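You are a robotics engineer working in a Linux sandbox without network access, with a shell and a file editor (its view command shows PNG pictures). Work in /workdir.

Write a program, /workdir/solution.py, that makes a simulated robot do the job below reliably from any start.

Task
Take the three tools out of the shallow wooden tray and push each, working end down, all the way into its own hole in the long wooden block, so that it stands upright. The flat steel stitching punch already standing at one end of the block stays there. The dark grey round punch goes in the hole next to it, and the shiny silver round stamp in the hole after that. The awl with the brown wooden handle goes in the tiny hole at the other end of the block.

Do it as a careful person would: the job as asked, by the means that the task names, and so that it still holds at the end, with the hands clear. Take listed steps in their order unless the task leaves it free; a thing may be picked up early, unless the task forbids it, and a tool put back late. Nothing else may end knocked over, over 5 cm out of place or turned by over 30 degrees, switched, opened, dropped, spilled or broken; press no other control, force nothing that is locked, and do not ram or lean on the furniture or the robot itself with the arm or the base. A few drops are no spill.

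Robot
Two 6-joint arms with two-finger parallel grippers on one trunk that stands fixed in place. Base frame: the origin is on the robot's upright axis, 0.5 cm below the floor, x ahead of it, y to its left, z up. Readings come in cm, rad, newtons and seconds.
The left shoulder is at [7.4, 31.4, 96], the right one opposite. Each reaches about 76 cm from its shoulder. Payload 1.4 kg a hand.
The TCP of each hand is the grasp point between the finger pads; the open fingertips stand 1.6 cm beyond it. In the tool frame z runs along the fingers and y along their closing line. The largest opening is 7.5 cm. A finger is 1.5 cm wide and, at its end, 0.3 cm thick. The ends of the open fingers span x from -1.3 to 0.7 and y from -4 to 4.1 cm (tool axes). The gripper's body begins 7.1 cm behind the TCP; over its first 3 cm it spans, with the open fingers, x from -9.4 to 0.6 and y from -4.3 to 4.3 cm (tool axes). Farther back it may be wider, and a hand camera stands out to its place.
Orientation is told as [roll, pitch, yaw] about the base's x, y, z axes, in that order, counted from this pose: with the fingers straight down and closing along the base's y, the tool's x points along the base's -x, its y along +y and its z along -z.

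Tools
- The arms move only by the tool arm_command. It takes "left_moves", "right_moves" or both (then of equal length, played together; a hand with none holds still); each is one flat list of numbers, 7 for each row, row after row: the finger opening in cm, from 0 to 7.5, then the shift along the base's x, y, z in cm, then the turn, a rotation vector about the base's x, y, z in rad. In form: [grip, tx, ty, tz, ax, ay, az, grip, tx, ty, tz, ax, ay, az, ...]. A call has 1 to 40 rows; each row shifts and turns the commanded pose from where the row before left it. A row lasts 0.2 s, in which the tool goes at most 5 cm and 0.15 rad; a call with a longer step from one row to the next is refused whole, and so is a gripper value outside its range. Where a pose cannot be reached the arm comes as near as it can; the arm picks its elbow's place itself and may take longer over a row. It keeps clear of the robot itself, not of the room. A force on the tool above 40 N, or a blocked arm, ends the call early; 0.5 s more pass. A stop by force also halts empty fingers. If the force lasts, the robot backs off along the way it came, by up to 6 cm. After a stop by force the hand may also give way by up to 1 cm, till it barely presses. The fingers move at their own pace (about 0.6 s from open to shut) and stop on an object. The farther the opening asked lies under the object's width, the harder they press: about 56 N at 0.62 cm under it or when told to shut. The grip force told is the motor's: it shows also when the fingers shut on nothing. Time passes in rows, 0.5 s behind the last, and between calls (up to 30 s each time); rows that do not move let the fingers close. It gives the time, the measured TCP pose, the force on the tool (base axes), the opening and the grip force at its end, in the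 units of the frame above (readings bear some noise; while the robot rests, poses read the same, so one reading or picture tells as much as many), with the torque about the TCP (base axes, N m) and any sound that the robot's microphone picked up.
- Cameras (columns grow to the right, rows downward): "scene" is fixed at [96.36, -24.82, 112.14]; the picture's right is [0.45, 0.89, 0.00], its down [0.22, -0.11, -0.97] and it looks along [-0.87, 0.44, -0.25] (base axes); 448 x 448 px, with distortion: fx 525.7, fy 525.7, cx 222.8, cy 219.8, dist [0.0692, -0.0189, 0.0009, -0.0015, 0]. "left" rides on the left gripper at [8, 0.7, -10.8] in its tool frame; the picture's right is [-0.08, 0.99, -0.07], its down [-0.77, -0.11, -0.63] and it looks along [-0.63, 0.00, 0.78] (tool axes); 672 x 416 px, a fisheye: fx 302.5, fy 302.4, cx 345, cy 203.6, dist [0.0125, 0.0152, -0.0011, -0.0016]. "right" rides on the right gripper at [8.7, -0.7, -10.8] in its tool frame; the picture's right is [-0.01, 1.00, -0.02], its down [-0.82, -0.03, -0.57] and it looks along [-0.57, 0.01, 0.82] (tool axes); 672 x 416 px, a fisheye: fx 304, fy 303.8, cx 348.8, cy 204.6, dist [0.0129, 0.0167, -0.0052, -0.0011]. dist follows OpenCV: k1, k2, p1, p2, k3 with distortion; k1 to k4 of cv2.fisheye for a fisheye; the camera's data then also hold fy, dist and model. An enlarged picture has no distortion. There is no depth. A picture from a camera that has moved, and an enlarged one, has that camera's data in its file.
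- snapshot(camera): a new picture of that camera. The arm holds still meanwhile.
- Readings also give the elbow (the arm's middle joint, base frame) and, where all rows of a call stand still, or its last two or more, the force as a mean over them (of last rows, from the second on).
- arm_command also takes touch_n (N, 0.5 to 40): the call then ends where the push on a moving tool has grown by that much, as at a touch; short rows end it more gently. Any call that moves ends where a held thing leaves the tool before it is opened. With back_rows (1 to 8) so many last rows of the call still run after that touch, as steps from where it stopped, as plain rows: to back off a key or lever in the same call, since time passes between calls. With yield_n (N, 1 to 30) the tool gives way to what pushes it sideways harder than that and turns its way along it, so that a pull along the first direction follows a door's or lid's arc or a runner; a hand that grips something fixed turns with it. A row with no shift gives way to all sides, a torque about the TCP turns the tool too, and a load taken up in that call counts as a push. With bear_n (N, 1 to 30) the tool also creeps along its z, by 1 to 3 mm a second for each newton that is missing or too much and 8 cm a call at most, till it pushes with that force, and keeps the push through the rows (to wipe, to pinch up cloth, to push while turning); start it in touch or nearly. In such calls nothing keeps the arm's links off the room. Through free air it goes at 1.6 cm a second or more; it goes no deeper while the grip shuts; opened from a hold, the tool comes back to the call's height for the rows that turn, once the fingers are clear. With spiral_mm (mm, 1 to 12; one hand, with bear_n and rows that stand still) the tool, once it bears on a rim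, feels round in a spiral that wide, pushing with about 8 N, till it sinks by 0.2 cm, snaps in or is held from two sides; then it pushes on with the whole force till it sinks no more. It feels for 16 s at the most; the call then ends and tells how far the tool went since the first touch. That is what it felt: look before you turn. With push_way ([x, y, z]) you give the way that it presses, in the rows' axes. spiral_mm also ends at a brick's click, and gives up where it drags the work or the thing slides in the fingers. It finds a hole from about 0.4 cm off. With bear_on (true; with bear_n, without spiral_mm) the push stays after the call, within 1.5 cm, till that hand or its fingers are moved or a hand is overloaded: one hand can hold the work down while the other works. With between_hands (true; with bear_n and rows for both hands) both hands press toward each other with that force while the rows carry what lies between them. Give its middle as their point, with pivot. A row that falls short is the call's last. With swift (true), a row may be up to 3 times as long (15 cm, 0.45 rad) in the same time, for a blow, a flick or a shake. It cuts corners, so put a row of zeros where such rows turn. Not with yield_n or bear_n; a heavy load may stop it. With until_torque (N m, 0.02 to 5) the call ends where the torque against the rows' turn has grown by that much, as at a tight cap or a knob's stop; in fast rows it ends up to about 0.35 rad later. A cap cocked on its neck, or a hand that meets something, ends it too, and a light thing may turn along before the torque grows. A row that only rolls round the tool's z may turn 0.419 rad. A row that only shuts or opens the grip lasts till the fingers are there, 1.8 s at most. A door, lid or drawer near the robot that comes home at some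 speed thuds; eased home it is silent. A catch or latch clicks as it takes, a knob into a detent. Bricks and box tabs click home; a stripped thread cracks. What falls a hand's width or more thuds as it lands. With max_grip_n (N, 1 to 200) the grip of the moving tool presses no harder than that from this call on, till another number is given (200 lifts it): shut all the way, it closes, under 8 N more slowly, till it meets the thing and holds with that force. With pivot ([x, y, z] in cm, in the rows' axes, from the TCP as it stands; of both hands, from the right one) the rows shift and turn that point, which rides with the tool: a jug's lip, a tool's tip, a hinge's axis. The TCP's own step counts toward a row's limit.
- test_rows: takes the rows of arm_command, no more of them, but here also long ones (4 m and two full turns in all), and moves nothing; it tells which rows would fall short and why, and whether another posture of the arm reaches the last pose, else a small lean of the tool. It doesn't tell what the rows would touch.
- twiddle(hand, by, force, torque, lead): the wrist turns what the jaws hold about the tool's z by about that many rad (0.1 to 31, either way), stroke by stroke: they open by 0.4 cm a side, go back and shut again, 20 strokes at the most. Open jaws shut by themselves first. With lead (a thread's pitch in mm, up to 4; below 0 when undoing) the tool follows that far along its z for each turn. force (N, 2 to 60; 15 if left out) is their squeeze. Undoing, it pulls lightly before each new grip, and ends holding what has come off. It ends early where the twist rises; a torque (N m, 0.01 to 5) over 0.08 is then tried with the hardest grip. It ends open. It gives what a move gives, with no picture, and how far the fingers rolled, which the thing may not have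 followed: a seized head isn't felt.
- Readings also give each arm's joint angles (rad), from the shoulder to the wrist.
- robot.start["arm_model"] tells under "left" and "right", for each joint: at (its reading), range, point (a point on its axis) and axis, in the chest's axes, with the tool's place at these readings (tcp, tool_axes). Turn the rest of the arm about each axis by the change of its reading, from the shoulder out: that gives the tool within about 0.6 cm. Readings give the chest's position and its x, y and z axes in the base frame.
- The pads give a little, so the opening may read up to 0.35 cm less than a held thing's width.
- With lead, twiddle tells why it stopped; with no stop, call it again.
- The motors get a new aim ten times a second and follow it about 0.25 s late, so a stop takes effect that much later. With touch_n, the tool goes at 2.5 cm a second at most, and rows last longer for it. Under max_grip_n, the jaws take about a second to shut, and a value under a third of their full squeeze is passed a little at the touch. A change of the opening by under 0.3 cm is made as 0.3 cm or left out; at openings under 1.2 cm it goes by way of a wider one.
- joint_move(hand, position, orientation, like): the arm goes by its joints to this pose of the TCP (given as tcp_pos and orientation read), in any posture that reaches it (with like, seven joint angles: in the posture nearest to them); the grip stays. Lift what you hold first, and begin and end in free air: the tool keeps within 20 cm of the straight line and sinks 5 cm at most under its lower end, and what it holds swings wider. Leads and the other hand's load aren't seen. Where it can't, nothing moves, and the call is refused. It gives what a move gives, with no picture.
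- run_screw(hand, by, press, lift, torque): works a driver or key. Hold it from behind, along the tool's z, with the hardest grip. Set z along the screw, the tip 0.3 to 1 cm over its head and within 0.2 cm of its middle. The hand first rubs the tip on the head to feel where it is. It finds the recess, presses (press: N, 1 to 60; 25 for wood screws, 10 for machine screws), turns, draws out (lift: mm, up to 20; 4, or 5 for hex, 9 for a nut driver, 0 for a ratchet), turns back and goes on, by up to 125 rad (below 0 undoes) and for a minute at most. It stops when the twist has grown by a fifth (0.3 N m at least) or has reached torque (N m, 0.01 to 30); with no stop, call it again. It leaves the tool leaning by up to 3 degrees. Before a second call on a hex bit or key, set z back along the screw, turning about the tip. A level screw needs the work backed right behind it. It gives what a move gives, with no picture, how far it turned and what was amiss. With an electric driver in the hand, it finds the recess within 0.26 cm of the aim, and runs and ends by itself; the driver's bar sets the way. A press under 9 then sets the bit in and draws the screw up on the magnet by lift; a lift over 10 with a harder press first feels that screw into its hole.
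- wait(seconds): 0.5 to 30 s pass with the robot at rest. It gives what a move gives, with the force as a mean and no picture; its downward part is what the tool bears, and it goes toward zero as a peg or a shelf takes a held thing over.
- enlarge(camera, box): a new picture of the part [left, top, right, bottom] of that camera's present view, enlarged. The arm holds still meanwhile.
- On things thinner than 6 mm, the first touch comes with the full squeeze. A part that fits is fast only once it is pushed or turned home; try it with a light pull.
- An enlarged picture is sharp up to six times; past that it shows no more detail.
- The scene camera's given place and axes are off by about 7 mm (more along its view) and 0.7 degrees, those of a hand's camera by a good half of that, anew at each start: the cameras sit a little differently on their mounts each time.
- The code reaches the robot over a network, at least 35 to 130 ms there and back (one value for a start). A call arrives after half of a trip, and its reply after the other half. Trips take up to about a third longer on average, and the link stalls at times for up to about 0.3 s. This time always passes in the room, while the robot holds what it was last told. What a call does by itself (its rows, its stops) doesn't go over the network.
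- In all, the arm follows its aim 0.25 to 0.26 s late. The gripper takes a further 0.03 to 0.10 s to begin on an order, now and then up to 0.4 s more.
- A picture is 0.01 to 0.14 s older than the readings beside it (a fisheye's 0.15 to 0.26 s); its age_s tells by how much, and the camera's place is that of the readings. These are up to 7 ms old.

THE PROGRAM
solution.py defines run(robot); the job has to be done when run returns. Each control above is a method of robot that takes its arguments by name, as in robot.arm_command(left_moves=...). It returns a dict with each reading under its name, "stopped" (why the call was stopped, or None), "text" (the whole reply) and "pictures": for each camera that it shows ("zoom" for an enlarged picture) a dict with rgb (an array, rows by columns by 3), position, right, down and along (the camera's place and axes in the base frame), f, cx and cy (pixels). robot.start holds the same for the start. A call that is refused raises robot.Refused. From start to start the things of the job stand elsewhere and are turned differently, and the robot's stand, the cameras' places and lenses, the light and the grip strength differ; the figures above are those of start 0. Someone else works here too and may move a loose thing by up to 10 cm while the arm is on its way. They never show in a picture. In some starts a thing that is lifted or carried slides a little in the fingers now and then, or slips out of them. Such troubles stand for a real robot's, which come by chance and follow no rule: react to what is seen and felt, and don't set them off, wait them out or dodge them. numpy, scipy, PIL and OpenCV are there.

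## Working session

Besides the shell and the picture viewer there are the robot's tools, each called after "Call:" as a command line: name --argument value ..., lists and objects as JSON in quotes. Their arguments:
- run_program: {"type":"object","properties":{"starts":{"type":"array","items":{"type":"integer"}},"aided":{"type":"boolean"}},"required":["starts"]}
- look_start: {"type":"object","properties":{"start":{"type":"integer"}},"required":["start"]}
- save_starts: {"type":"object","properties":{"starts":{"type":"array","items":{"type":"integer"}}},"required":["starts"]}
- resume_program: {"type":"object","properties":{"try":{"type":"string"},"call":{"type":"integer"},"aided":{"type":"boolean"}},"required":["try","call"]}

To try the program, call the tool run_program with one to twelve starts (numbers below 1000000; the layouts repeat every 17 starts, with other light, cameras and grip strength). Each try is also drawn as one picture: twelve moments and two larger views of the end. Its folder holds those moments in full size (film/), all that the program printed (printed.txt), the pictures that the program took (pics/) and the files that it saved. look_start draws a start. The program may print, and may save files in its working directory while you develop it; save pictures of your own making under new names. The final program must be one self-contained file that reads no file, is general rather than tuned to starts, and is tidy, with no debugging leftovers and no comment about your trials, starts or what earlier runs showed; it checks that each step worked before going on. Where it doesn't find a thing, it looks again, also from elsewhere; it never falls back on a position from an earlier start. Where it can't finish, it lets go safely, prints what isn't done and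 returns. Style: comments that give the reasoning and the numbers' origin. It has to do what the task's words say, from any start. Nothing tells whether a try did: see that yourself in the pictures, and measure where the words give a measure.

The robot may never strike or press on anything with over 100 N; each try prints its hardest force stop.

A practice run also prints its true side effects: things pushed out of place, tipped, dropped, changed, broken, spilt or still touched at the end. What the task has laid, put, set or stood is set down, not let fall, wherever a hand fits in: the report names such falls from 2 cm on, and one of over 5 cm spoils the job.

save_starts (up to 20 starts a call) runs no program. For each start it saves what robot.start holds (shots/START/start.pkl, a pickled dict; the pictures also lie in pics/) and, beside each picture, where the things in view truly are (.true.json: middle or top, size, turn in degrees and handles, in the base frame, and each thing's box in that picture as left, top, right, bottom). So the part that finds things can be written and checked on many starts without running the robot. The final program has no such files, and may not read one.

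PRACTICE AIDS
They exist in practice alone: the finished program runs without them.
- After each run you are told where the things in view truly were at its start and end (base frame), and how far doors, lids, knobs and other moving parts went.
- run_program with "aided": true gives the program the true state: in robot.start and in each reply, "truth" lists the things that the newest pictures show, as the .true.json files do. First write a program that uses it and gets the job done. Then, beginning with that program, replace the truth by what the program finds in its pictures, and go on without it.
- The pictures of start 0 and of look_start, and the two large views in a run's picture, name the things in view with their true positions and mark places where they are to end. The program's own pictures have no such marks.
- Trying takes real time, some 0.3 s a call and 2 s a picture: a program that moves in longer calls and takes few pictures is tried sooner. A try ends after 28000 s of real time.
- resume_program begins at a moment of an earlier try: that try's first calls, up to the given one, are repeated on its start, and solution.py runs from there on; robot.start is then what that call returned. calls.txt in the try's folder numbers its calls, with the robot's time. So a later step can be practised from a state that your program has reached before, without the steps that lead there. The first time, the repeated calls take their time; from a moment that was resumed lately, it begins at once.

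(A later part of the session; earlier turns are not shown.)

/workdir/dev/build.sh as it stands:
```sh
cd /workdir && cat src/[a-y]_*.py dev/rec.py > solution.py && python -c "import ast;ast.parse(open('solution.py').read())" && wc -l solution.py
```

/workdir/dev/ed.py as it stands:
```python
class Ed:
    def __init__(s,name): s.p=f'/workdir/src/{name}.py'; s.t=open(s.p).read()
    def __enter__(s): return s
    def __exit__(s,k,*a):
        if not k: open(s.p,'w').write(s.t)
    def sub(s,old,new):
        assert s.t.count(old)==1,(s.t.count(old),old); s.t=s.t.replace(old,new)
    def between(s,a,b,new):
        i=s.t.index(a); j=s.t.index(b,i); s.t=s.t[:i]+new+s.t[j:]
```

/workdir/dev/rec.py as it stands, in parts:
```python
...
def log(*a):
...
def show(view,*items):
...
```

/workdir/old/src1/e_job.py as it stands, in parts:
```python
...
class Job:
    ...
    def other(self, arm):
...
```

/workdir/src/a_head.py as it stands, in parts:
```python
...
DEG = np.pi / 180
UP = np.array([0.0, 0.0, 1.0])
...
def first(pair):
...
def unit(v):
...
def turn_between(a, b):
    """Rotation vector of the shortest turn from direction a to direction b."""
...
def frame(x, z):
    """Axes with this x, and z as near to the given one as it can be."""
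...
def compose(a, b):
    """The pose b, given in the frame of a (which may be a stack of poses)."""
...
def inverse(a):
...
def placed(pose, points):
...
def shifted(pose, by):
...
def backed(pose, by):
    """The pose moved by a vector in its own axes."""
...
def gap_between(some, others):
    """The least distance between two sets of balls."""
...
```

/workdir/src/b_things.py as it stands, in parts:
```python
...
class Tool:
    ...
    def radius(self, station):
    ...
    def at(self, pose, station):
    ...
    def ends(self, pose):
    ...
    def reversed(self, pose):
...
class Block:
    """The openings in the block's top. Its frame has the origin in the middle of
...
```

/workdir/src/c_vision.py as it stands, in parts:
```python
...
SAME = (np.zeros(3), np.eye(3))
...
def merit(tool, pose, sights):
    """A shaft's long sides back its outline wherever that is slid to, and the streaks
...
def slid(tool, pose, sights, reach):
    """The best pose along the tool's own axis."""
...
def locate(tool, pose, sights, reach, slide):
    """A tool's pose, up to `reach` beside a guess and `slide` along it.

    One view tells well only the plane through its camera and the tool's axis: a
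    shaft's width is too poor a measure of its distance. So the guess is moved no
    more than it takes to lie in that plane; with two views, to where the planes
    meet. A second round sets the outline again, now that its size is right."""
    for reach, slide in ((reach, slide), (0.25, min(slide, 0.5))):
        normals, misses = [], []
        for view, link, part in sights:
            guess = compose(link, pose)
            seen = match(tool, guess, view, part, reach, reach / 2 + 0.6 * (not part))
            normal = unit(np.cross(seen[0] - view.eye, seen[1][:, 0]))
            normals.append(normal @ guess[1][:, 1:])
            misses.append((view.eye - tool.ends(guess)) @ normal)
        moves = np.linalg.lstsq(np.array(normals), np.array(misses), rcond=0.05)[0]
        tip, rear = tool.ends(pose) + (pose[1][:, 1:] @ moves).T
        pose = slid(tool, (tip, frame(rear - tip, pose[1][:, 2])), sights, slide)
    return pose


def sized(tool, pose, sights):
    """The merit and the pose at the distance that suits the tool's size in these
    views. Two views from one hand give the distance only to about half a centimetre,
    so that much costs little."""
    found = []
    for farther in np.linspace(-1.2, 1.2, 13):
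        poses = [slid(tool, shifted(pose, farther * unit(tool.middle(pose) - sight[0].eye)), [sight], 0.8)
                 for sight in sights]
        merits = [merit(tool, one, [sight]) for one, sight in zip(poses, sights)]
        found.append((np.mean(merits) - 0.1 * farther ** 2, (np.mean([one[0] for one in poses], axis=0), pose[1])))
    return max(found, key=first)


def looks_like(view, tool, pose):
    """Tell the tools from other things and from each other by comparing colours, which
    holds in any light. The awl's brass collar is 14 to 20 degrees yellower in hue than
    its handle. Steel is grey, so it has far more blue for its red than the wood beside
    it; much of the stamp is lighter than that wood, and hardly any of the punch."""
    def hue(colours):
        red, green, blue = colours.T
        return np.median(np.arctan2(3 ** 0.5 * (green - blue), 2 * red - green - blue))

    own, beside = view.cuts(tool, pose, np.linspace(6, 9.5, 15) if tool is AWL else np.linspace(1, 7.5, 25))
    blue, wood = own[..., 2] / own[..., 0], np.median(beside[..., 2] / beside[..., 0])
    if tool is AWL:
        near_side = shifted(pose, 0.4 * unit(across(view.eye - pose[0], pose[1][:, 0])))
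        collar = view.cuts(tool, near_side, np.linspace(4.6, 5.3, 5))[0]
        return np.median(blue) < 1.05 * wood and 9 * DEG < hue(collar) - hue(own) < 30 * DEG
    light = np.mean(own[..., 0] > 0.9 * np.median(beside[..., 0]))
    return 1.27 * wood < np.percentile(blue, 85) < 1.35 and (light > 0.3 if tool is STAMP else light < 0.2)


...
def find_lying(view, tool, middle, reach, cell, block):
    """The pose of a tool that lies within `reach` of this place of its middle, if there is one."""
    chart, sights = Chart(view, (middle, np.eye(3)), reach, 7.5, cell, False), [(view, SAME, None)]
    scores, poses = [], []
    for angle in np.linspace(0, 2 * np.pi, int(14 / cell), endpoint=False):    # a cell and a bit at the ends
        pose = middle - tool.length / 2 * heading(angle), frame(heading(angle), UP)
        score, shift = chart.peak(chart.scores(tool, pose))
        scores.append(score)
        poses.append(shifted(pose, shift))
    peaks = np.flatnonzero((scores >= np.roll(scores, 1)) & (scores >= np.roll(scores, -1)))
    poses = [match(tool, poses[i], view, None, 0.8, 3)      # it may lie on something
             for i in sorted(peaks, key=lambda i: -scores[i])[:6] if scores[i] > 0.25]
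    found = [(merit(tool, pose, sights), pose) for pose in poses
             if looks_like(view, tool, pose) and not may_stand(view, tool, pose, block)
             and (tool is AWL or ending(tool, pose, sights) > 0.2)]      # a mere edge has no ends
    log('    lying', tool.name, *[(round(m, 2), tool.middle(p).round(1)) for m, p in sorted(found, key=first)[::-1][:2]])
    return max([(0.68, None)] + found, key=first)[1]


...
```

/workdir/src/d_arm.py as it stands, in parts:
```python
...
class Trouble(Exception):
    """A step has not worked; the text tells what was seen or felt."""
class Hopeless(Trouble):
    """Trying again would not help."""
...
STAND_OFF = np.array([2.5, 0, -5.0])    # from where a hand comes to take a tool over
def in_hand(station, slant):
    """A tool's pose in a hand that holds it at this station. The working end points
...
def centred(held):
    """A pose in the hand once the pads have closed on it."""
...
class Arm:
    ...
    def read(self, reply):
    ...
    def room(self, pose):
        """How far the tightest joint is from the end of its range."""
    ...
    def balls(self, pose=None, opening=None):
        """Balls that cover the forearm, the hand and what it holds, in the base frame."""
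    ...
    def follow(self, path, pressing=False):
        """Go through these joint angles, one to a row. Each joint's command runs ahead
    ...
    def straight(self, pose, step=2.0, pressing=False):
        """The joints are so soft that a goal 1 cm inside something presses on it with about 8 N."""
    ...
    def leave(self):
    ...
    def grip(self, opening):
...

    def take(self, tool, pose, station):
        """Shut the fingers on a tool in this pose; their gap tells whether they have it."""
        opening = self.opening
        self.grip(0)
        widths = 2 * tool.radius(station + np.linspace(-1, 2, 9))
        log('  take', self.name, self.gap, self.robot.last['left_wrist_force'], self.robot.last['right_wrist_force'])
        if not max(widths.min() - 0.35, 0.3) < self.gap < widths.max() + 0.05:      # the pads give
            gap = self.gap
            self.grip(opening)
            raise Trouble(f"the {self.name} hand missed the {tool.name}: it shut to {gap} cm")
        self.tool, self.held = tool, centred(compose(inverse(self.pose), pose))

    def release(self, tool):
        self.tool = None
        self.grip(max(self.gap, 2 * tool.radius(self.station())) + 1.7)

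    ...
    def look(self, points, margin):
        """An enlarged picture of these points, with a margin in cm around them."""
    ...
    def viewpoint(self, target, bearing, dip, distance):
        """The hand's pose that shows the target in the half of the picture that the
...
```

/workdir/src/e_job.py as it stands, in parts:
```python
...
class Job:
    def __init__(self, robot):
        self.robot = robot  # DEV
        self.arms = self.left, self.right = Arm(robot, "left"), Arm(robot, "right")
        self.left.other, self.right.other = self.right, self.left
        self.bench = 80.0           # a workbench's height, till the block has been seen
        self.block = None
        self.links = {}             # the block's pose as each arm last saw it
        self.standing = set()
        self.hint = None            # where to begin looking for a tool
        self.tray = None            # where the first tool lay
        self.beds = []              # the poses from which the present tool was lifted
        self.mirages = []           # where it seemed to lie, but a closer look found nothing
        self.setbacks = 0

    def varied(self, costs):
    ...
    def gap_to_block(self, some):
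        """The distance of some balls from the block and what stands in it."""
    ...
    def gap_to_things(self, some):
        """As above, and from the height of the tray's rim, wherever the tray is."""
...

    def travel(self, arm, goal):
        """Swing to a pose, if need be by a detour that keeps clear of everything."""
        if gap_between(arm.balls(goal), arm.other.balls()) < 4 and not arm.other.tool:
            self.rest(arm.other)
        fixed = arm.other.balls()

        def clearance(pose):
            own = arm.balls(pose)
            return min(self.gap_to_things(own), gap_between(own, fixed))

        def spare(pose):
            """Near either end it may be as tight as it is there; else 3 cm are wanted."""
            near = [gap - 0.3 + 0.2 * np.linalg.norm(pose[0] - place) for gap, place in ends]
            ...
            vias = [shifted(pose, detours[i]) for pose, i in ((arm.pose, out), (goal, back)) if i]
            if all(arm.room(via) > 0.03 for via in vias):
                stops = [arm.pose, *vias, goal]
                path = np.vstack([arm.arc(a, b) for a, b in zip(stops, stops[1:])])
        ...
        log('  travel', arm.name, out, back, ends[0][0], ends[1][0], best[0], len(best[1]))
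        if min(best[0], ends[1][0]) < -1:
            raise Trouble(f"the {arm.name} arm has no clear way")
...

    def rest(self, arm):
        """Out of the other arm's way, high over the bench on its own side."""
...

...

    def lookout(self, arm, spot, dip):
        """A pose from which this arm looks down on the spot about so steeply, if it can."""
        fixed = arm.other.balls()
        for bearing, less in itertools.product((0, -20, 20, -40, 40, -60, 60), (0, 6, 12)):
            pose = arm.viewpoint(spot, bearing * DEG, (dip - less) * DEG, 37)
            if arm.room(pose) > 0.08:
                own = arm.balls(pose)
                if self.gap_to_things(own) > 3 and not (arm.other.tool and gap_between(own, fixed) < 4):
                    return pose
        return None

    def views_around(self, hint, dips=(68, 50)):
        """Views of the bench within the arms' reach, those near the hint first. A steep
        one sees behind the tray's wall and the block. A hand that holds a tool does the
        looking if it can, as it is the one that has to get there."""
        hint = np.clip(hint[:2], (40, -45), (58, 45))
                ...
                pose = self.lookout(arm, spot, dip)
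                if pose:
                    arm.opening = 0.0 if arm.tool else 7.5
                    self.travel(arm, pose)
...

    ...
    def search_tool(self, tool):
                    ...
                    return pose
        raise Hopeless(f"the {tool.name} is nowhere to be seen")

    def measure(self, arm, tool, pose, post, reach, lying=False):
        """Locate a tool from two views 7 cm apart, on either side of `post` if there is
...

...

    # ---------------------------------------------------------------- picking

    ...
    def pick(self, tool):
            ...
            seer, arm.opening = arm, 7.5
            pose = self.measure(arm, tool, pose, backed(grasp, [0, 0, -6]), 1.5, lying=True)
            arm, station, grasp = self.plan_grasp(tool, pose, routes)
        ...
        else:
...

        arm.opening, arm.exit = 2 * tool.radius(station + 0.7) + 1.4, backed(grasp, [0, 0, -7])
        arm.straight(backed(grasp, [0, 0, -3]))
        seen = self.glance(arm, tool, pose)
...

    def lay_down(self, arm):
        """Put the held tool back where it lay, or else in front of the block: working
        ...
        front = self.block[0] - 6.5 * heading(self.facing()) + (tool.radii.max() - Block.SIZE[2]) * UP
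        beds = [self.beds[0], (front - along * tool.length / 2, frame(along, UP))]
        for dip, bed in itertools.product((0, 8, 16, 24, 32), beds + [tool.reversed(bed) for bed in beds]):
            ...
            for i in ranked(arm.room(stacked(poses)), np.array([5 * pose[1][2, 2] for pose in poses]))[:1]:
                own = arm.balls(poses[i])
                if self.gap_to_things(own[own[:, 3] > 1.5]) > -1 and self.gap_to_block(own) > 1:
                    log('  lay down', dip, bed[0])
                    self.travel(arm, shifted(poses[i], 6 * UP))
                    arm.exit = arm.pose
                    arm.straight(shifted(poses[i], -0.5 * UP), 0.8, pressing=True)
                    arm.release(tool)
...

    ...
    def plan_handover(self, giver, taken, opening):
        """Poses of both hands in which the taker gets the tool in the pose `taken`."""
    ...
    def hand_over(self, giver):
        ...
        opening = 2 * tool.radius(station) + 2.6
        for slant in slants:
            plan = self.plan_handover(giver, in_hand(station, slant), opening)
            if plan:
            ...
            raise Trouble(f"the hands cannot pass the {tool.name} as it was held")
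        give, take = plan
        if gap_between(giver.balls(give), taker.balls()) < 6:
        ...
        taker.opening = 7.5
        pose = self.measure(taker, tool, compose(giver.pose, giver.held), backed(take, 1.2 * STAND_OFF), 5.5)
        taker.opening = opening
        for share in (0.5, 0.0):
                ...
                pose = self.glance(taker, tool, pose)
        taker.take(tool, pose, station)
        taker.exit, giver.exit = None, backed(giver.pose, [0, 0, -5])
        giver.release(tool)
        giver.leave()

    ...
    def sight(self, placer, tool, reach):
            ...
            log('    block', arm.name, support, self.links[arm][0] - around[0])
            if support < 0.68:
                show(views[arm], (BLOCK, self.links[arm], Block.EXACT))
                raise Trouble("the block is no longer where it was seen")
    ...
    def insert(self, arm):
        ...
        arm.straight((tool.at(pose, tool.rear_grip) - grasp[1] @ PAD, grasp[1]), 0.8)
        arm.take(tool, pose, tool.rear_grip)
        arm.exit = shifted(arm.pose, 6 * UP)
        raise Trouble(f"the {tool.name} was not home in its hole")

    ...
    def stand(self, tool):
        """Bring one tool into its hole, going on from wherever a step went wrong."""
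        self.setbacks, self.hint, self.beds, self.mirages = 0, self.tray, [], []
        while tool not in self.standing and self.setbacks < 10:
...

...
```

```bash
cd /workdir && python - <<'EOF'
exec(open('dev/ed.py').read())
with Ed('c_vision') as e:
    e.sub("reach / 2 + 0.6 * (not part))","reach / 2 + 1.2 * (not part))")
    e.between('def sized','def looks_like','''def sized(tool, pose, sights, doubt):
    """The merit and the pose at the distance that suits the tool's size in these
    views. The given distance may well be off by `doubt`, so that much costs little."""
    found = []
    for farther in np.arange(-2 * doubt, 2 * doubt + 0.01, 0.2):
        poses = [slid(tool, shifted(pose, farther * unit(tool.middle(pose) - sight[0].eye)), [sight], 0.8)
                 for sight in sights]
        merits = [merit(tool, one, [sight]) for one, sight in zip(poses, sights)]
        found.append((np.mean(merits) - 0.036 * (farther / doubt) ** 2,
                      (np.mean([one[0] for one in poses], axis=0), pose[1])))
    return max(found, key=first)


''')
    e.sub("    return max([(0.68, None)] + found, key=first)[1]\n",'''    pose = max([(0.72, None)] + found, key=first)[1]
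    if not pose:
        return None
    # Partly hidden, it seems smaller and so farther than it is; but it is no lower than the bench.
    sight, lowest = tool.middle(pose) - view.eye, block[0][2] - Block.SIZE[2] + tool.radii.max()
    return shifted(pose, sight * max(lowest - tool.middle(pose)[2], 0) / sight[2])
''')
with Ed('d_arm') as e:
    e.between('    def take','    def release','''    def take(self, tool, pose, station, give=0.25):
        """Shut the fingers on a tool in this pose, and tell by their gap whether they
        have it by the right part, allowing for the pads' give. If not, open again."""
        opening = self.opening
        self.grip(0)
        widest = 2 * tool.radius(station + np.linspace(-1, 2, 9)).max()
        log('  take', self.name, self.gap, self.robot.last['left_wrist_force'], self.robot.last['right_wrist_force'])
        if not 2 * tool.radius(station) - give < self.gap < widest + 0.05:
            self.grip(opening)
            return False
        self.tool, self.held = tool, centred(compose(inverse(self.pose), pose))
        return True

''')
with Ed('e_job') as e:
    e.between('    def lookout','    def views_around','''    def lookout(self, arm, spot, dip):
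        """A pose from which this arm looks down on the spot about so steeply, if it can.
        A held tool covers the middle of the picture, so then the hand aims beside the
        spot, and a little beyond it to keep the tool over the bench."""
        fixed = arm.other.balls()
        aims = [spot + (x, -11 * np.sign(arm.base[1]), 0) for x in (5, 0)] if arm.tool else [spot]
        for bearing, less, aim in itertools.product((0, -20, 20, -40, 40, -60, 60), (0, 6, 12), aims):
            pose = arm.viewpoint(aim, bearing * DEG, (dip - less) * DEG, 37)
            if arm.room(pose) > 0.08:
                own = arm.balls(pose)
                if self.gap_to_things(own) > 3 and not (arm.other.tool and gap_between(own, fixed) < 4):
                    return pose
        return None

''')
    e.between('''            if pose:
                # From so far''','''        raise Hopeless(f"the {tool.name} is nowhere''','''            if pose and sum(np.linalg.norm(tool.middle(pose) - place) < 3 for place in self.mirages) < 3:
                return pose
''')
    e.between('    def measure','    # ---------------------------------------------------------------- picking','''    def measure(self, arm, tool, pose, post):
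        """Locate a tool from two views 7 cm apart, on either side of `post` if there is
        room. The hand does not turn between them, and comes to both from the same
        side, for the joints have half a centimetre of play."""
        held, fixed = bool(arm.other.tool), arm.other.balls()

        def ease(pose):
            own = arm.balls(pose)
            return min(2.5, 25 * arm.room(pose), self.gap_to_things(own), gap_between(own, fixed) - 2 if held else 9)

        offsets = sorted(itertools.product((0, 1, 2, 3.5, 5), (0, 2, 4)), key=sum)
        rows = [[backed(post, [0.2 * back, side * (middle + y), -back]) for y in (4.7, 3.5, -3.5)]
                for middle, back in offsets for side in (-1, 1)]
        run_up, *places = max(rows, key=lambda row: min(map(ease, row)))
        log('  posts', [placed(inverse(post), p[0])[1:].round(1) for p in places], [round(ease(p), 1) for p in places])
        self.travel(arm, run_up)
        # What the other hand holds is known only by that arm's readings, and may have slid.
        reach, doubt, sights = *((5.5, 1.1) if held else (1.5, 0.6)), []
        for place in places:
            arm.straight(place)
            sights.append((arm.look(tool.ends(pose), max(reach, 2.5)), SAME, None))
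        guess = pose  # DEV
        # Both views are off alike, so it is enough that the tool is found in one of them.
        poses = [locate(tool, locate(tool, pose, [one], reach, reach), sights, 1.2, 1.2) for one in sights]
        pose = max(poses, key=lambda pose: merit(tool, pose, sights))
        ways = [sized(tool, way, sights, doubt) for way in (pose, tool.reversed(pose))]
        score, pose = ways[int(ways[1][0] > ways[0][0] + (0.15 if held else 0.03))]
        log('measure', [round(w[0], 2) for w in ways], tool.at(pose, 5), (tool.at(pose, 5) - tool.at(guess, 5)) @ arm.pose[1], pose[1][:, 0], turn_between(guess[1][:, 0], pose[1][:, 0]) @ arm.pose[1] / DEG)
        for v, _, _ in sights: show(v, (tool, pose, None))  # DEV
        if score < 0.5 or not (held or any(looks_like(view, tool, pose) for view, _, _ in sights)):
            raise Trouble(f"the {tool.name} is not where it was expected")
        return pose

    def glance(self, arm, tool, pose):
        """Follow a measured tool with one more view, as the hand comes nearer. Its
        distance matters only in the air: in the tray the fingers feel the floor."""
        sights = [(arm.look(tool.ends(pose), 2), SAME, None)]
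        guess = pose  # DEV
        score, pose = sized(tool, locate(tool, pose, sights, 0.9, 0.8), sights, 1.0 if arm.other.tool else 0.2)
        log('glance', score, (tool.at(pose, 5) - tool.at(guess, 5)) @ arm.pose[1], turn_between(guess[1][:, 0], pose[1][:, 0]) @ arm.pose[1] / DEG)
        show(sights[0][0], (tool, pose, None))
        if score < 0.42:
            raise Trouble(f"the {tool.name} is no longer where it was seen")
        return pose

''')
    e.sub("backed(grasp, [0, 0, -6]), 1.5, lying=True)","backed(grasp, [0, 0, -6]))")
    e.between('''
        arm.opening, arm.exit = 2 * tool.radius(station + 0.7)''','    def lay_down','''        self.lift(arm, tool, pose, station, compose(inverse(pose), grasp))

    def lift(self, arm, tool, pose, station, hand):
        """Take a measured tool with the hand in this pose in the tool's frame. Beside the
        tray's wall a finger may land on the rim; so further tries open less, and keep
        one finger or the other close to the tool."""
        for spare, aside in ((1.4, 0), (0.8, 0), (0.8, 0.35), (0.8, -0.35)):
            arm.opening = 2 * tool.radius(station + 0.7) + spare
            arm.exit = backed(compose(pose, hand), [0, 0, -7])
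            arm.straight(backed(compose(pose, hand), [0, aside, -3.5]))
            pose = self.glance(arm, tool, pose)
            grasp = backed(compose(pose, hand), [0, aside, 0])
            arm.straight(grasp, 0.8, pressing=True)
            log('down', (arm.pose[0] - grasp[0]) @ grasp[1], self.robot.last[arm.name + '_wrist_force'])
            if arm.pose[0][2] - grasp[0][2] < 1.5 and arm.take(tool, pose, station):
                self.beds.append(pose)
                return arm.leave()
        raise Trouble(f"the fingers do not get hold of the {tool.name}")

''')
    e.sub('''                    self.travel(arm, shifted(poses[i], 6 * UP))
                    arm.exit = arm.pose
''','''                    self.travel(arm, above)
                    arm.exit = arm.pose
''')
    e.sub('''                own = arm.balls(poses[i])
                if self.gap_to_things(own[own[:, 3] > 1.5]) > -1 and self.gap_to_block(own) > 1:
''','''                own, above = arm.balls(poses[i]), shifted(poses[i], 6 * UP)
                if (self.gap_to_things(own[own[:, 3] > 1.5]) > -1 and self.gap_to_block(own) > 1
                        and arm.room(above) > 0 and self.route(arm, above) is not None):
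''')
    e.between('    def travel','        fixed = arm.other.balls()','''    def route(self, arm, goal):
        """Joint angles for a swing to a pose, if need be by a detour that keeps clear of everything."""
''')
    e.between('        if min(best[0], ends[1][0]) < -1:','    def rest','''        return best[1] if min(best[0], ends[1][0]) > -1 else None

    def travel(self, arm, goal):
        if gap_between(arm.balls(goal), arm.other.balls()) < 4 and not arm.other.tool:
            self.rest(arm.other)
        path = self.route(arm, goal)
        if path is None:
            raise Trouble(f"the {arm.name} arm has no clear way")
        arm.follow(path)

''')
    e.between('''        for slant in slants:
            plan = self.plan_handover''','        give, take = plan','''        plans = ((slant, self.plan_handover(giver, in_hand(station, slant), opening)) for slant in slants)
        slant, plan = next((pair for pair in plans if pair[1]), (None, None))
        self.offers += 1
        if not plan or self.offers > 4:
            self.lay_down(giver)
            raise Trouble(f"the hands cannot pass the {tool.name} as it was held")
''')
    e.sub('''        pose = self.measure(taker, tool, compose(giver.pose, giver.held), backed(take, 1.2 * STAND_OFF), 5.5)
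''','''        offered = compose(giver.pose, giver.held)
        pose = self.measure(taker, tool, offered, backed(take, 1.2 * STAND_OFF))
        if pose[1][:, 0] @ offered[1][:, 0] < 0:
            self.rest(taker)
            self.lay_down(giver)
            raise Trouble(f"the {tool.name} was held the wrong way round")
''')
    e.sub('''        taker.take(tool, pose, station)
        taker.exit, giver.exit = None, backed(giver.pose, [0, 0, -5])
''','''        # A round handle that is not held by its widest part would squirt out: be strict at first.
        if not taker.take(tool, pose, station, 0.17 + 0.04 * self.offers):
            raise Trouble(f"the {taker.name} hand got no firm hold of the {tool.name}")
        self.offers, taker.exit, giver.exit = 0, None, backed(giver.pose, [0, 0, -5])
''')
    e.sub('''                self.beds.append(pose)
''','''                self.bed, self.offers = self.bed or pose, 0
''')
    e.sub("        self.beds = []              # the poses from which the present tool was lifted\n","        self.bed = None             # the pose from which the present tool was first lifted\n")
    e.sub("        self.setbacks = 0\n","        self.offers = 0             # how often it has been offered to the other hand\n        self.setbacks = 0\n")
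    e.sub("beds = [self.beds[0], (","beds = [self.bed, (")
    e.sub("self.setbacks, self.hint, self.beds, self.mirages = 0, self.tray, [], []","self.setbacks, self.hint, self.bed, self.mirages = 0, self.tray, None, []")
    e.sub('''        arm.take(tool, pose, tool.rear_grip)
        arm.exit = shifted(arm.pose, 6 * UP)
''','''        if arm.take(tool, pose, tool.rear_grip):
            arm.exit = shifted(arm.pose, 6 * UP)
''')
    e.sub("            if support < 0.68:\n                show(","            if support < 0.62:\n                show(")
EOF
sh dev/build.sh
```

```text
1516 solution.py
```

Call:
run_program --starts '[101,110,111,114,115,116,117,118]'

```text
start 101: the program ran to its end; ended at 380 s after 173 calls; force stops 0; side effects: none; picture: runs/016_start101/film.png
truly, at the start (base frame, cm): round hole punch middle [44.9, 4.0, 80.6], turned -96.0 degrees; round hole punch hole top [46.5, -23.2, 80.3], turned -88.0 degrees; star stamp middle [44.5, -1.6, 80.6], turned -96.0 degrees; star stamp hole top [46.7, -28.0, 80.3], turned -88.0 degrees; scratch awl middle [44.7, -4.3, 81.3], turned 128.0 degrees; awl hole top [46.8, -32.8, 80.3], turned -88.0 degrees; stitching punch middle [46.3, -18.4, 85.8], turned 92.0 degrees; tool block middle [46.6, -25.6, 81.5], turned -88.0 degrees; finished work tray middle [45.3, -1.0, 80.7], turned -96.0 degrees; waxed thread middle [58.4, -40.5, 79.6]; thread burner middle [53.4, -52.0, 80.4], turned -55.0 degrees; leather key fob holder middle [67.3, -32.8, 80.7], turned -151.0 degrees
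truly, at the end (base frame, cm): round hole punch middle [46.7, -23.1, 85.4], turned -146.0 degrees; round hole punch hole top [46.5, -23.2, 80.3], turned -88.0 degrees; star stamp middle [46.8, -28.1, 85.6], turned -151.0 degrees; star stamp hole top [46.7, -28.0, 80.3], turned -88.0 degrees; scratch awl middle [47.1, -32.8, 86.1], turned 96.0 degrees; awl hole top [46.9, -32.8, 80.3], turned -88.0 degrees; stitching punch middle [46.3, -18.4, 85.8], turned 92.0 degrees; tool block middle [46.6, -25.6, 81.5], turned -88.0 degrees; spare harness needle middle [54.3, -23.2, 79.6], turned -43.0 degrees; thread burner middle [53.4, -52.0, 80.4], turned -55.0 degrees; waxed thread middle [58.4, -40.5, 79.6]; spare harness needle middle [58.5, -26.8, 79.6], turned -82.0 degrees; spare harness needle middle [56.8, -19.1, 79.6], turned -116.0 degrees; broken needle point middle [58.0, -15.4, 79.6], turned -107.0 degrees; car key fob unlock button middle [65.5, -32.9, 81.1], slid to -0.0 (shut 0.0, open 0.1); car key fob lock button middle [66.2, -34.1, 81.1], slid to -0.0 (shut 0.0, open 0.1)
truly, parts that move: thread burner button slides from 0 (shut) to 2 (open) mm: -0 at the start, -0 to -0 on the way, -0 at the end; car key fob unlock button slides from 0 (shut) to 1 (open) mm: -0 at the start, -0 to -0 on the way, -0 at the end; car key fob lock button slides from 0 (shut) to 1 (open) mm: -0 at the start, -0 to -0 on the way, -0 at the end; clamp screw turns from 0 (shut) to 720 (open) degrees: 0 at the start, 0 to 0 on the way, 0 at the end; clamp jaw slides from 0 (shut) to 8 (open) mm: 0 at the start, 0 to 0 on the way, 0 at the end; red key loop rivet slides from 0 (shut) to 2 (open) mm: -0 at the start, -0 to -0 on the way, -0 at the end

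start 110: the program ran to its end; ended at 384 s after 174 calls; force stops 0; side effects: none; picture: runs/016_start110/film.png
truly, at the start (base frame, cm): round hole punch middle [50.5, 1.6, 81.3], turned -77.0 degrees; round hole punch hole top [50.5, -26.4, 81.0], turned -77.0 degrees; star stamp middle [51.9, -3.8, 81.3], turned -77.0 degrees; star stamp hole top [51.6, -31.1, 81.0], turned -77.0 degrees; scratch awl middle [53.0, -6.3, 82.0], turned 147.0 degrees; awl hole top [52.7, -35.8, 81.0], turned -77.0 degrees; stitching punch middle [49.3, -21.8, 86.5], turned 103.0 degrees; tool block middle [51.0, -28.8, 82.2], turned -77.0 degrees; finished work tray middle [52.5, -3.0, 81.4], turned -77.0 degrees; waxed thread middle [62.9, -42.1, 80.3]
truly, at the end (base frame, cm): round hole punch middle [50.6, -26.4, 86.0], turned -66.0 degrees; round hole punch hole top [50.5, -26.4, 81.0], turned -77.0 degrees; star stamp middle [51.7, -31.0, 86.3], turned -168.0 degrees; star stamp hole top [51.6, -31.1, 81.0], turned -77.0 degrees; scratch awl middle [52.9, -35.8, 86.8], turned 101.0 degrees; awl hole top [52.7, -35.8, 81.0], turned -77.0 degrees; stitching punch middle [49.4, -21.8, 86.5], turned 103.0 degrees; tool block middle [51.1, -28.8, 82.2], turned -77.0 degrees; spare harness needle middle [62.5, -29.6, 80.3], turned -149.0 degrees; waxed thread middle [62.9, -42.1, 80.3]; spare harness needle middle [62.4, -28.7, 80.3], turned -134.0 degrees; spare harness needle middle [60.5, -21.7, 80.3], turned -118.0 degrees; broken needle point middle [63.9, -24.8, 80.3], turned -49.0 degrees; car key fob unlock button middle [69.7, -34.8, 81.8], slid to -0.0 (shut 0.0, open 0.1); car key fob lock button middle [70.3, -36.0, 81.8], slid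 to -0.0 (shut 0.0, open 0.1); thread burner middle [59.0, -64.1, 81.1], turned -119.0 degrees
truly, parts that move: thread burner button slides from 0 (shut) to 2 (open) mm: -0 at the start, -0 to -0 on the way, -0 at the end; car key fob unlock button slides from 0 (shut) to 1 (open) mm: -0 at the start, -0 to -0 on the way, -0 at the end; car key fob lock button slides from 0 (shut) to 1 (open) mm: -0 at the start, -0 to -0 on the way, -0 at the end; clamp screw turns from 0 (shut) to 720 (open) degrees: 0 at the start, 0 to 0 on the way, 0 at the end; clamp jaw slides from 0 (shut) to 8 (open) mm: 0 at the start, 0 to 0 on the way, 0 at the end

start 111: the program ran to its end; ended at 874 s after 376 calls; force stops 0; side effects: none; picture: runs/016_start111/film.png
truly, at the start (base frame, cm): round hole punch middle [45.2, 4.9, 80.4], turned -105.0 degrees; round hole punch hole top [46.4, -24.2, 80.1], turned -73.0 degrees; star stamp middle [43.7, -0.9, 80.4], turned -104.0 degrees; star stamp hole top [47.8, -28.7, 80.1], turned -73.0 degrees; scratch awl middle [43.8, -4.6, 81.1], turned 21.0 degrees; awl hole top [49.2, -33.3, 80.1], turned -73.0 degrees; stitching punch middle [44.9, -19.6, 85.6], turned 107.0 degrees; tool block middle [47.1, -26.5, 81.3], turned -73.0 degrees; finished work tray middle [44.8, -1.4, 80.5], turned -105.0 degrees; thread burner middle [55.4, -49.4, 80.1], turned -20.0 degrees; thread burner button middle [56.7, -49.8, 81.0], slid to -0.0 (shut 0.0, open 0.2); waxed thread middle [65.0, -37.6, 79.7]; punching pad middle [70.2, 36.8, 82.8], turned -92.0 degrees; leather key fob holder middle [68.0, -28.6, 80.5], turned -147.0 degrees; granite slab middle [70.2, 36.8, 80.9], turned -89.0 degrees; bone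 folder middle [67.3, -13.9, 79.6], turned -24.0 degrees
truly, at the end (base frame, cm): round hole punch middle [46.5, -24.2, 85.1], turned -131.0 degrees; round hole punch hole top [46.4, -24.2, 80.1], turned -73.0 degrees; star stamp middle [48.2, -4.8, 81.8], turned 78.0 degrees; star stamp hole top [47.8, -28.7, 80.1], turned -73.0 degrees; scratch awl middle [49.4, -33.2, 85.8], turned 108.0 degrees; awl hole top [49.3, -33.3, 80.1], turned -73.0 degrees; stitching punch middle [45.0, -19.6, 85.6], turned 107.0 degrees; tool block middle [47.1, -26.5, 81.3], turned -73.0 degrees; spare harness needle middle [55.6, -22.4, 79.3], turned -117.0 degrees; thread burner middle [58.1, -50.4, 80.1], turned -19.0 degrees; spare harness needle middle [57.9, -23.8, 79.3], turned -83.0 degrees; thread burner button middle [59.3, -50.9, 81.0], slid to -0.0 (shut 0.0, open 0.2); waxed thread middle [65.0, -37.6, 79.7]; harness needle middle [65.6, -39.0, 79.4], turned 46.0 degrees; car key fob unlock button middle [66.3, -28.8, 80.9], slid to -0.0 (shut 0.0, open 0.1); car key fob lock button middle [67.0, -30.0, 80.9], slid to -0.0 (shut 0.0, open 0.1)
truly, parts that move: thread burner button slides from 0 (shut) to 2 (open) mm: -0 at the start, -0 to 1.1 on the way, -0 at the end; car key fob unlock button slides from 0 (shut) to 1 (open) mm: -0 at the start, -0 to -0 on the way, -0 at the end; car key fob lock button slides from 0 (shut) to 1 (open) mm: -0 at the start, -0 to -0 on the way, -0 at the end; clamp screw turns from 0 (shut) to 720 (open) degrees: 0 at the start, 0 to 0 on the way, 0 at the end; clamp jaw slides from 0 (shut) to 8 (open) mm: 0 at the start, 0 to 0 on the way, 0 at the end; pliers handle turns from 11 (shut) to 0 (open) degrees: 11 at the start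, 11 to 11 on the way, 11 at the end
the awl has slipped out of the fingers
the right hand got no firm hold of the round stamp
what looked like the round stamp is not between the fingers
what looked like the round stamp is not between the fingers
what looked like the round stamp is not between the fingers
what looked like the round stamp is not between the fingers
what looked like the round stamp is not between the fingers
the round stamp is not to be seen at its hole
what looked like the round stamp is not between the fingers
what looked like the round stamp is not between the fingers
what looked like the round stamp is not between the fingers
the round stamp is no longer where it was seen
the round stamp is no longer where it was seen
the round stamp is no longer where it was seen
the round stamp is no longer where it was seen
the fingers do not get hold of the round stamp
the round stamp lies where no hand can take it
the round stamp lies where no hand can take it
the round stamp lies where no hand can take it
the round stamp lies where no hand can take it
the round stamp lies where no hand can take it
Not done: the round stamp is not in its hole.

start 114: the program ran to its end; ended at 341 s after 159 calls; force stops 0; side effects: none; picture: runs/016_start114/film.png
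truly, at the start (base frame, cm): round hole punch middle [48.8, 22.1, 80.4], turned -73.0 degrees; round hole punch hole top [57.0, -6.5, 80.1], turned -67.0 degrees; star stamp middle [50.6, 17.2, 80.4], turned -73.0 degrees; star stamp hole top [58.9, -10.9, 80.1], turned -67.0 degrees; scratch awl middle [51.8, 14.5, 81.1], turned 150.0 degrees; awl hole top [60.8, -15.4, 80.1], turned -67.0 degrees; stitching punch middle [55.2, -2.1, 85.6], turned -69.0 degrees; tool block middle [58.0, -8.7, 81.3], turned -67.0 degrees; finished work tray middle [51.1, 17.7, 80.5], turned -73.0 degrees
truly, at the end (base frame, cm): round hole punch middle [57.2, -6.6, 85.1], turned 55.0 degrees; round hole punch hole top [57.1, -6.5, 80.1], turned -67.0 degrees; star stamp middle [59.0, -10.9, 85.4], turned -117.0 degrees; star stamp hole top [58.9, -10.9, 80.1], turned -67.0 degrees; scratch awl middle [61.0, -15.4, 85.9], turned 115.0 degrees; awl hole top [60.8, -15.4, 80.1], turned -67.0 degrees; stitching punch middle [55.2, -2.1, 85.6], turned -69.0 degrees; finished work tray middle [50.9, 17.7, 80.5], turned -73.0 degrees; tool block middle [58.0, -8.7, 81.3], turned -67.0 degrees; punching pad middle [71.8, 40.1, 82.7], turned -29.0 degrees
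truly, parts that move: clamp screw turns from 0 (shut) to 720 (open) degrees: 0 at the start, 0 to 0 on the way, 0 at the end; clamp jaw slides from 0 (shut) to 8 (open) mm: 0 at the start, 0 to 0 on the way, 0 at the end; car key fob unlock button slides from 0 (shut) to 1 (open) mm: -0 at the start, -0 to -0 on the way, -0 at the end; car key fob lock button slides from 0 (shut) to 1 (open) mm: -0 at the start, -0 to -0 on the way, -0 at the end

start 115: the program ran to its end; ended at 406 s after 196 calls; force stops 0; side effects: none; picture: runs/016_start115/film.png
truly, at the start (base frame, cm): round hole punch middle [41.2, 37.7, 82.1], turned -72.0 degrees; round hole punch hole top [48.0, 7.2, 81.8], turned -89.0 degrees; star stamp middle [43.1, 31.8, 82.1], turned -72.0 degrees; star stamp hole top [48.1, 2.4, 81.8], turned -89.0 degrees; scratch awl middle [45.1, 28.6, 82.8], turned -174.0 degrees; awl hole top [48.1, -2.4, 81.8], turned -89.0 degrees; stitching punch middle [47.9, 12.0, 87.3], turned -75.0 degrees; finished work tray middle [44.2, 32.0, 82.3], turned -72.0 degrees; waxed thread middle [65.9, -25.0, 81.0]; thread burner middle [65.7, -42.2, 81.8], turned -73.0 degrees; tool block middle [48.0, 4.8, 83.0], turned -89.0 degrees; leather key fob holder middle [70.7, -17.7, 82.2], turned -142.0 degrees; pliers handle middle [75.7, -29.9, 81.5], turned to 11.0 degrees (shut 11.0, open 0.0); clamp jaw middle [64.1, 19.8, 89.6], slid to 0.0 (shut 0.0, open 0.8); needle-nose pliers middle [78.1, -30.6, 81.5], turned 55.0 degrees; clamp screw middle [64.7, 12.0, 89.5], turned to 0.0 degrees (shut 0.0, open 720.0)
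truly, at the end (base frame, cm): round hole punch middle [48.1, 7.4, 86.8], turned 33.0 degrees; round hole punch hole top [48.0, 7.2, 81.8], turned -89.0 degrees; star stamp middle [48.2, 2.4, 87.0], turned 35.0 degrees; star stamp hole top [48.1, 2.4, 81.8], turned -89.0 degrees; scratch awl middle [48.6, -2.4, 87.5], turned 131.0 degrees; awl hole top [48.2, -2.4, 81.8], turned -89.0 degrees; stitching punch middle [47.9, 12.0, 87.3], turned -75.0 degrees; finished work tray middle [44.2, 32.0, 82.3], turned -72.0 degrees; clamp jaw middle [64.1, 19.8, 89.6], slid to 0.0 (shut 0.0, open 0.8); thread burner middle [65.7, -42.2, 81.8], turned -73.0 degrees; spare harness needle middle [60.1, -15.4, 81.1], turned -59.0 degrees; tool block middle [48.0, 4.8, 83.0], turned -89.0 degrees; waxed thread middle [65.9, -25.0, 81.0]; leather offcut middle [66.9, 29.9, 81.1], turned 87.0 degrees; spare harness needle middle [60.9, -13.7, 81.1], turned -46.0 degrees; spare harness needle middle [58.0, -10.0, 81.1], turned -71.0 degrees
truly, parts that move: pliers handle turns from 11 (shut) to 0 (open) degrees: 11 at the start, 11 to 11 on the way, 11 at the end; clamp jaw slides from 0 (shut) to 8 (open) mm: 0 at the start, 0 to 0 on the way, 0 at the end; clamp screw turns from 0 (shut) to 720 (open) degrees: 0 at the start, 0 to 0 on the way, 0 at the end; thread burner button slides from 0 (shut) to 2 (open) mm: -0 at the start, -0 to -0 on the way, -0 at the end; car key fob unlock button slides from 0 (shut) to 1 (open) mm: -0 at the start, -0 to -0 on the way, -0 at the end; car key fob lock button slides from 0 (shut) to 1 (open) mm: -0 at the start, -0 to -0 on the way, -0 at the end
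the round punch is no longer where it was seen
the round punch is no longer where it was seen
the round punch is no longer where it was seen

start 116: the program ran to its end; ended at 340 s after 165 calls; force stops 0; side effects: none; picture: runs/016_start116/film.png
truly, at the start (base frame, cm): round hole punch middle [46.9, 24.2, 81.1], turned -78.0 degrees; round hole punch hole top [53.5, -4.5, 80.8], turned -85.0 degrees; star stamp middle [48.1, 18.1, 81.1], turned -78.0 degrees; star stamp hole top [54.0, -9.2, 80.8], turned -85.0 degrees; scratch awl middle [49.8, 14.7, 81.8], turned 180.0 degrees; awl hole top [54.5, -14.0, 80.8], turned -85.0 degrees; stitching punch middle [53.1, 0.3, 86.3], turned -99.0 degrees; tool block middle [53.8, -6.8, 82.0], turned -85.0 degrees; finished work tray middle [49.3, 18.2, 81.3], turned -78.0 degrees; spare harness needle middle [62.9, -7.7, 80.1], turned -111.0 degrees; broken needle point middle [63.0, -5.1, 80.1], turned -113.0 degrees; spare harness needle middle [62.6, -16.0, 80.1], turned -75.0 degrees; spare harness needle middle [66.2, -14.5, 80.1], turned -84.0 degrees
truly, at the end (base frame, cm): round hole punch middle [53.7, -4.5, 85.8], turned 36.0 degrees; round hole punch hole top [53.6, -4.4, 80.8], turned -85.0 degrees; star stamp middle [54.1, -9.3, 86.1], turned 38.0 degrees; star stamp hole top [54.0, -9.2, 80.8], turned -85.0 degrees; scratch awl middle [54.1, -14.3, 86.5], turned 108.0 degrees; awl hole top [54.5, -14.0, 80.8], turned -85.0 degrees; stitching punch middle [53.1, 0.3, 86.3], turned -99.0 degrees; finished work tray middle [49.2, 18.3, 81.3], turned -78.0 degrees; leather offcut middle [63.5, 26.6, 80.2], turned 1.0 degrees; thread burner middle [68.8, -40.0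, 80.9], turned -22.0 degrees; tool block middle [53.8, -6.8, 82.0], turned -85.0 degrees; spare harness needle middle [62.6, -16.0, 80.1], turned -75.0 degrees; clamp jaw middle [68.8, 17.4, 88.7], slid to 0.0 (shut 0.0, open 0.8)
truly, parts that move: clamp jaw slides from 0 (shut) to 8 (open) mm: 0 at the start, 0 to 0 on the way, 0 at the end; thread burner button slides from 0 (shut) to 2 (open) mm: -0 at the start, -0 to -0 on the way, -0 at the end; clamp screw turns from 0 (shut) to 720 (open) degrees: 0 at the start, 0 to 0 on the way, 0 at the end; car key fob lock button slides from 0 (shut) to 1 (open) mm: -0 at the start, -0 to -0 on the way, -0 at the end; car key fob unlock button slides from 0 (shut) to 1 (open) mm: -0 at the start, -0 to -0 on the way, -0 at the end
the round punch is no longer where it was seen

start 117: the program ran to its end; ended at 685 s after 316 calls; force stops 0; side effects: none; picture: runs/016_start117/film.png
truly, at the start (base frame, cm): round hole punch middle [47.1, 4.7, 80.8], turned -101.0 degrees; round hole punch hole top [51.3, -26.7, 80.5], turned -67.0 degrees; star stamp middle [46.1, -1.2, 80.8], turned -101.0 degrees; star stamp hole top [53.2, -31.1, 80.5], turned -67.0 degrees; scratch awl middle [46.4, -4.8, 81.5], turned 25.0 degrees; awl hole top [55.0, -35.5, 80.5], turned -67.0 degrees; stitching punch middle [49.5, -22.3, 86.0], turned 127.0 degrees; tool block middle [52.2, -28.9, 81.7], turned -67.0 degrees; finished work tray middle [47.1, -1.6, 80.9], turned -101.0 degrees; waxed thread middle [67.3, -30.7, 79.9]; leather offcut middle [65.9, 26.1, 79.8], turned 4.0 degrees; clamp jaw middle [65.8, 17.6, 88.3], slid to 0.0 (shut 0.0, open 0.8); punching pad middle [69.7, 45.5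, 83.2], turned -88.0 degrees; granite slab middle [69.7, 45.5, 81.2], turned -85.0 degrees
truly, at the end (base frame, cm): round hole punch middle [51.4, -26.6, 85.5], turned -128.0 degrees; round hole punch hole top [51.3, -26.7, 80.5], turned -67.0 degrees; star stamp middle [53.4, -31.2, 85.7], turned -126.0 degrees; star stamp hole top [53.2, -31.1, 80.5], turned -67.0 degrees; scratch awl middle [54.5, -35.3, 86.2], turned 98.0 degrees; awl hole top [55.0, -35.5, 80.5], turned -67.0 degrees; stitching punch middle [49.5, -22.3, 86.0], turned 127.0 degrees; tool block middle [52.3, -28.9, 81.7], turned -67.0 degrees; clamp jaw middle [65.8, 17.6, 88.3], slid to 0.0 (shut 0.0, open 0.8); waxed thread middle [67.3, -30.7, 79.9]; leather offcut middle [65.9, 26.1, 79.8], turned 4.0 degrees; finished work tray middle [46.2, -1.4, 80.9], turned -103.0 degrees; punching pad middle [69.7, 45.5, 83.2], turned -88.0 degrees; harness needle middle [69.5, -30.1, 79.7], turned 54.0 degrees; spare harness needle middle [57.8, -7.3, 79.7], turned -73.0 degrees; spare harness needle middle [62.0, -11.0, 79.7], turned -96.0 degrees
truly, parts that move: clamp jaw slides from 0 (shut) to 8 (open) mm: 0 at the start, 0 to 0 on the way, 0 at the end; clamp screw turns from 0 (shut) to 720 (open) degrees: 0 at the start, 0 to 0 on the way, 0 at the end; car key fob unlock button slides from 0 (shut) to 1 (open) mm: -0 at the start, -0 to -0 on the way, -0 at the end; car key fob lock button slides from 0 (shut) to 1 (open) mm: -0 at the start, -0 to -0 on the way, -0 at the end; thread burner button slides from 0 (shut) to 2 (open) mm: -0 at the start, -0 to -0 on the way, -0 at the end; pliers handle turns from 11 (shut) to 0 (open) degrees: 11 at the start, 11 to 11 on the way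, 11 at the end
the fingers do not get hold of the awl
the awl is no longer where it was seen
the right hand got no firm hold of the round stamp
the right hand got no firm hold of the round stamp
the right hand got no firm hold of the round stamp
the right hand got no firm hold of the round stamp
there is no place to lay the round stamp down
the round stamp is not to be seen at its hole

start 118: the program ran to its end; ended at 390 s after 164 calls; force stops 0; side effects: none; picture: runs/016_start118/film.png
truly, at the start (base frame, cm): round hole punch middle [44.9, 4.0, 80.6], turned -96.0 degrees; round hole punch hole top [46.5, -23.2, 80.3], turned -88.0 degrees; star stamp middle [44.5, -1.6, 80.6], turned -96.0 degrees; star stamp hole top [46.7, -28.0, 80.3], turned -88.0 degrees; scratch awl middle [44.7, -4.3, 81.3], turned 128.0 degrees; awl hole top [46.8, -32.8, 80.3], turned -88.0 degrees; stitching punch middle [46.3, -18.4, 85.8], turned 92.0 degrees; tool block middle [46.6, -25.6, 81.5], turned -88.0 degrees; thread burner middle [53.4, -52.0, 80.4], turned -55.0 degrees; waxed thread middle [58.4, -40.5, 79.6]; thread burner button middle [54.2, -53.1, 81.3], slid to -0.0 (shut 0.0, open 0.2); finished work tray middle [45.3, -1.0, 80.7], turned -96.0 degrees; leather key fob holder middle [67.3, -32.8, 80.7], turned -151.0 degrees; bone folder middle [67.7, -18.1, 79.9], turned -28.0 degrees; opened needle packet middle [64.3, -10.1, 79.6], its own corners [[60.8, -6.7, 79.6], [61.3, -13.9, 79.6], [67.9, -13.4, 79.6], [67.4, -6.3, 79.6]], 100% lying open
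truly, at the end (base frame, cm): round hole punch middle [46.6, -23.3, 85.4], turned -156.0 degrees; round hole punch hole top [46.5, -23.2, 80.3], turned -88.0 degrees; star stamp middle [46.7, -28.0, 85.6], turned -175.0 degrees; star stamp hole top [46.7, -28.0, 80.3], turned -88.0 degrees; scratch awl middle [47.1, -32.8, 86.1], turned 93.0 degrees; awl hole top [46.9, -32.8, 80.3], turned -88.0 degrees; stitching punch middle [46.3, -18.4, 85.8], turned 92.0 degrees; tool block middle [46.6, -25.6, 81.5], turned -88.0 degrees; thread burner middle [53.4, -52.0, 80.4], turned -55.0 degrees; spare harness needle middle [54.3, -23.2, 79.6], turned -43.0 degrees; waxed thread middle [58.4, -40.5, 79.6]; thread burner button middle [54.2, -53.1, 81.3], slid to -0.0 (shut 0.0, open 0.2); spare harness needle middle [58.5, -26.8, 79.6], turned -82.0 degrees; spare harness needle middle [56.8, -19.1, 79.6], turned -116.0 degrees; car key fob unlock button middle [65.5, -32.9, 81.1], slid to -0.0 (shut 0.0, open 0.1); car key fob lock button middle [66.2, -34.1, 81.1], slid to -0.0 (shut 0.0, open 0.1)
truly, parts that move: thread burner button slides from 0 (shut) to 2 (open) mm: -0 at the start, -0 to -0 on the way, -0 at the end; pliers handle turns from 11 (shut) to 0 (open) degrees: 11 at the start, 11 to 11 on the way, 11 at the end; car key fob unlock button slides from 0 (shut) to 1 (open) mm: -0 at the start, -0 to -0 on the way, -0 at the end; car key fob lock button slides from 0 (shut) to 1 (open) mm: -0 at the start, -0 to -0 on the way, -0 at the end; clamp screw turns from 0 (shut) to 720 (open) degrees: 0 at the start, 0 to 0 on the way, 0 at the end; clamp jaw slides from 0 (shut) to 8 (open) mm: 0 at the start, 0 to 0 on the way, 0 at the end
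```

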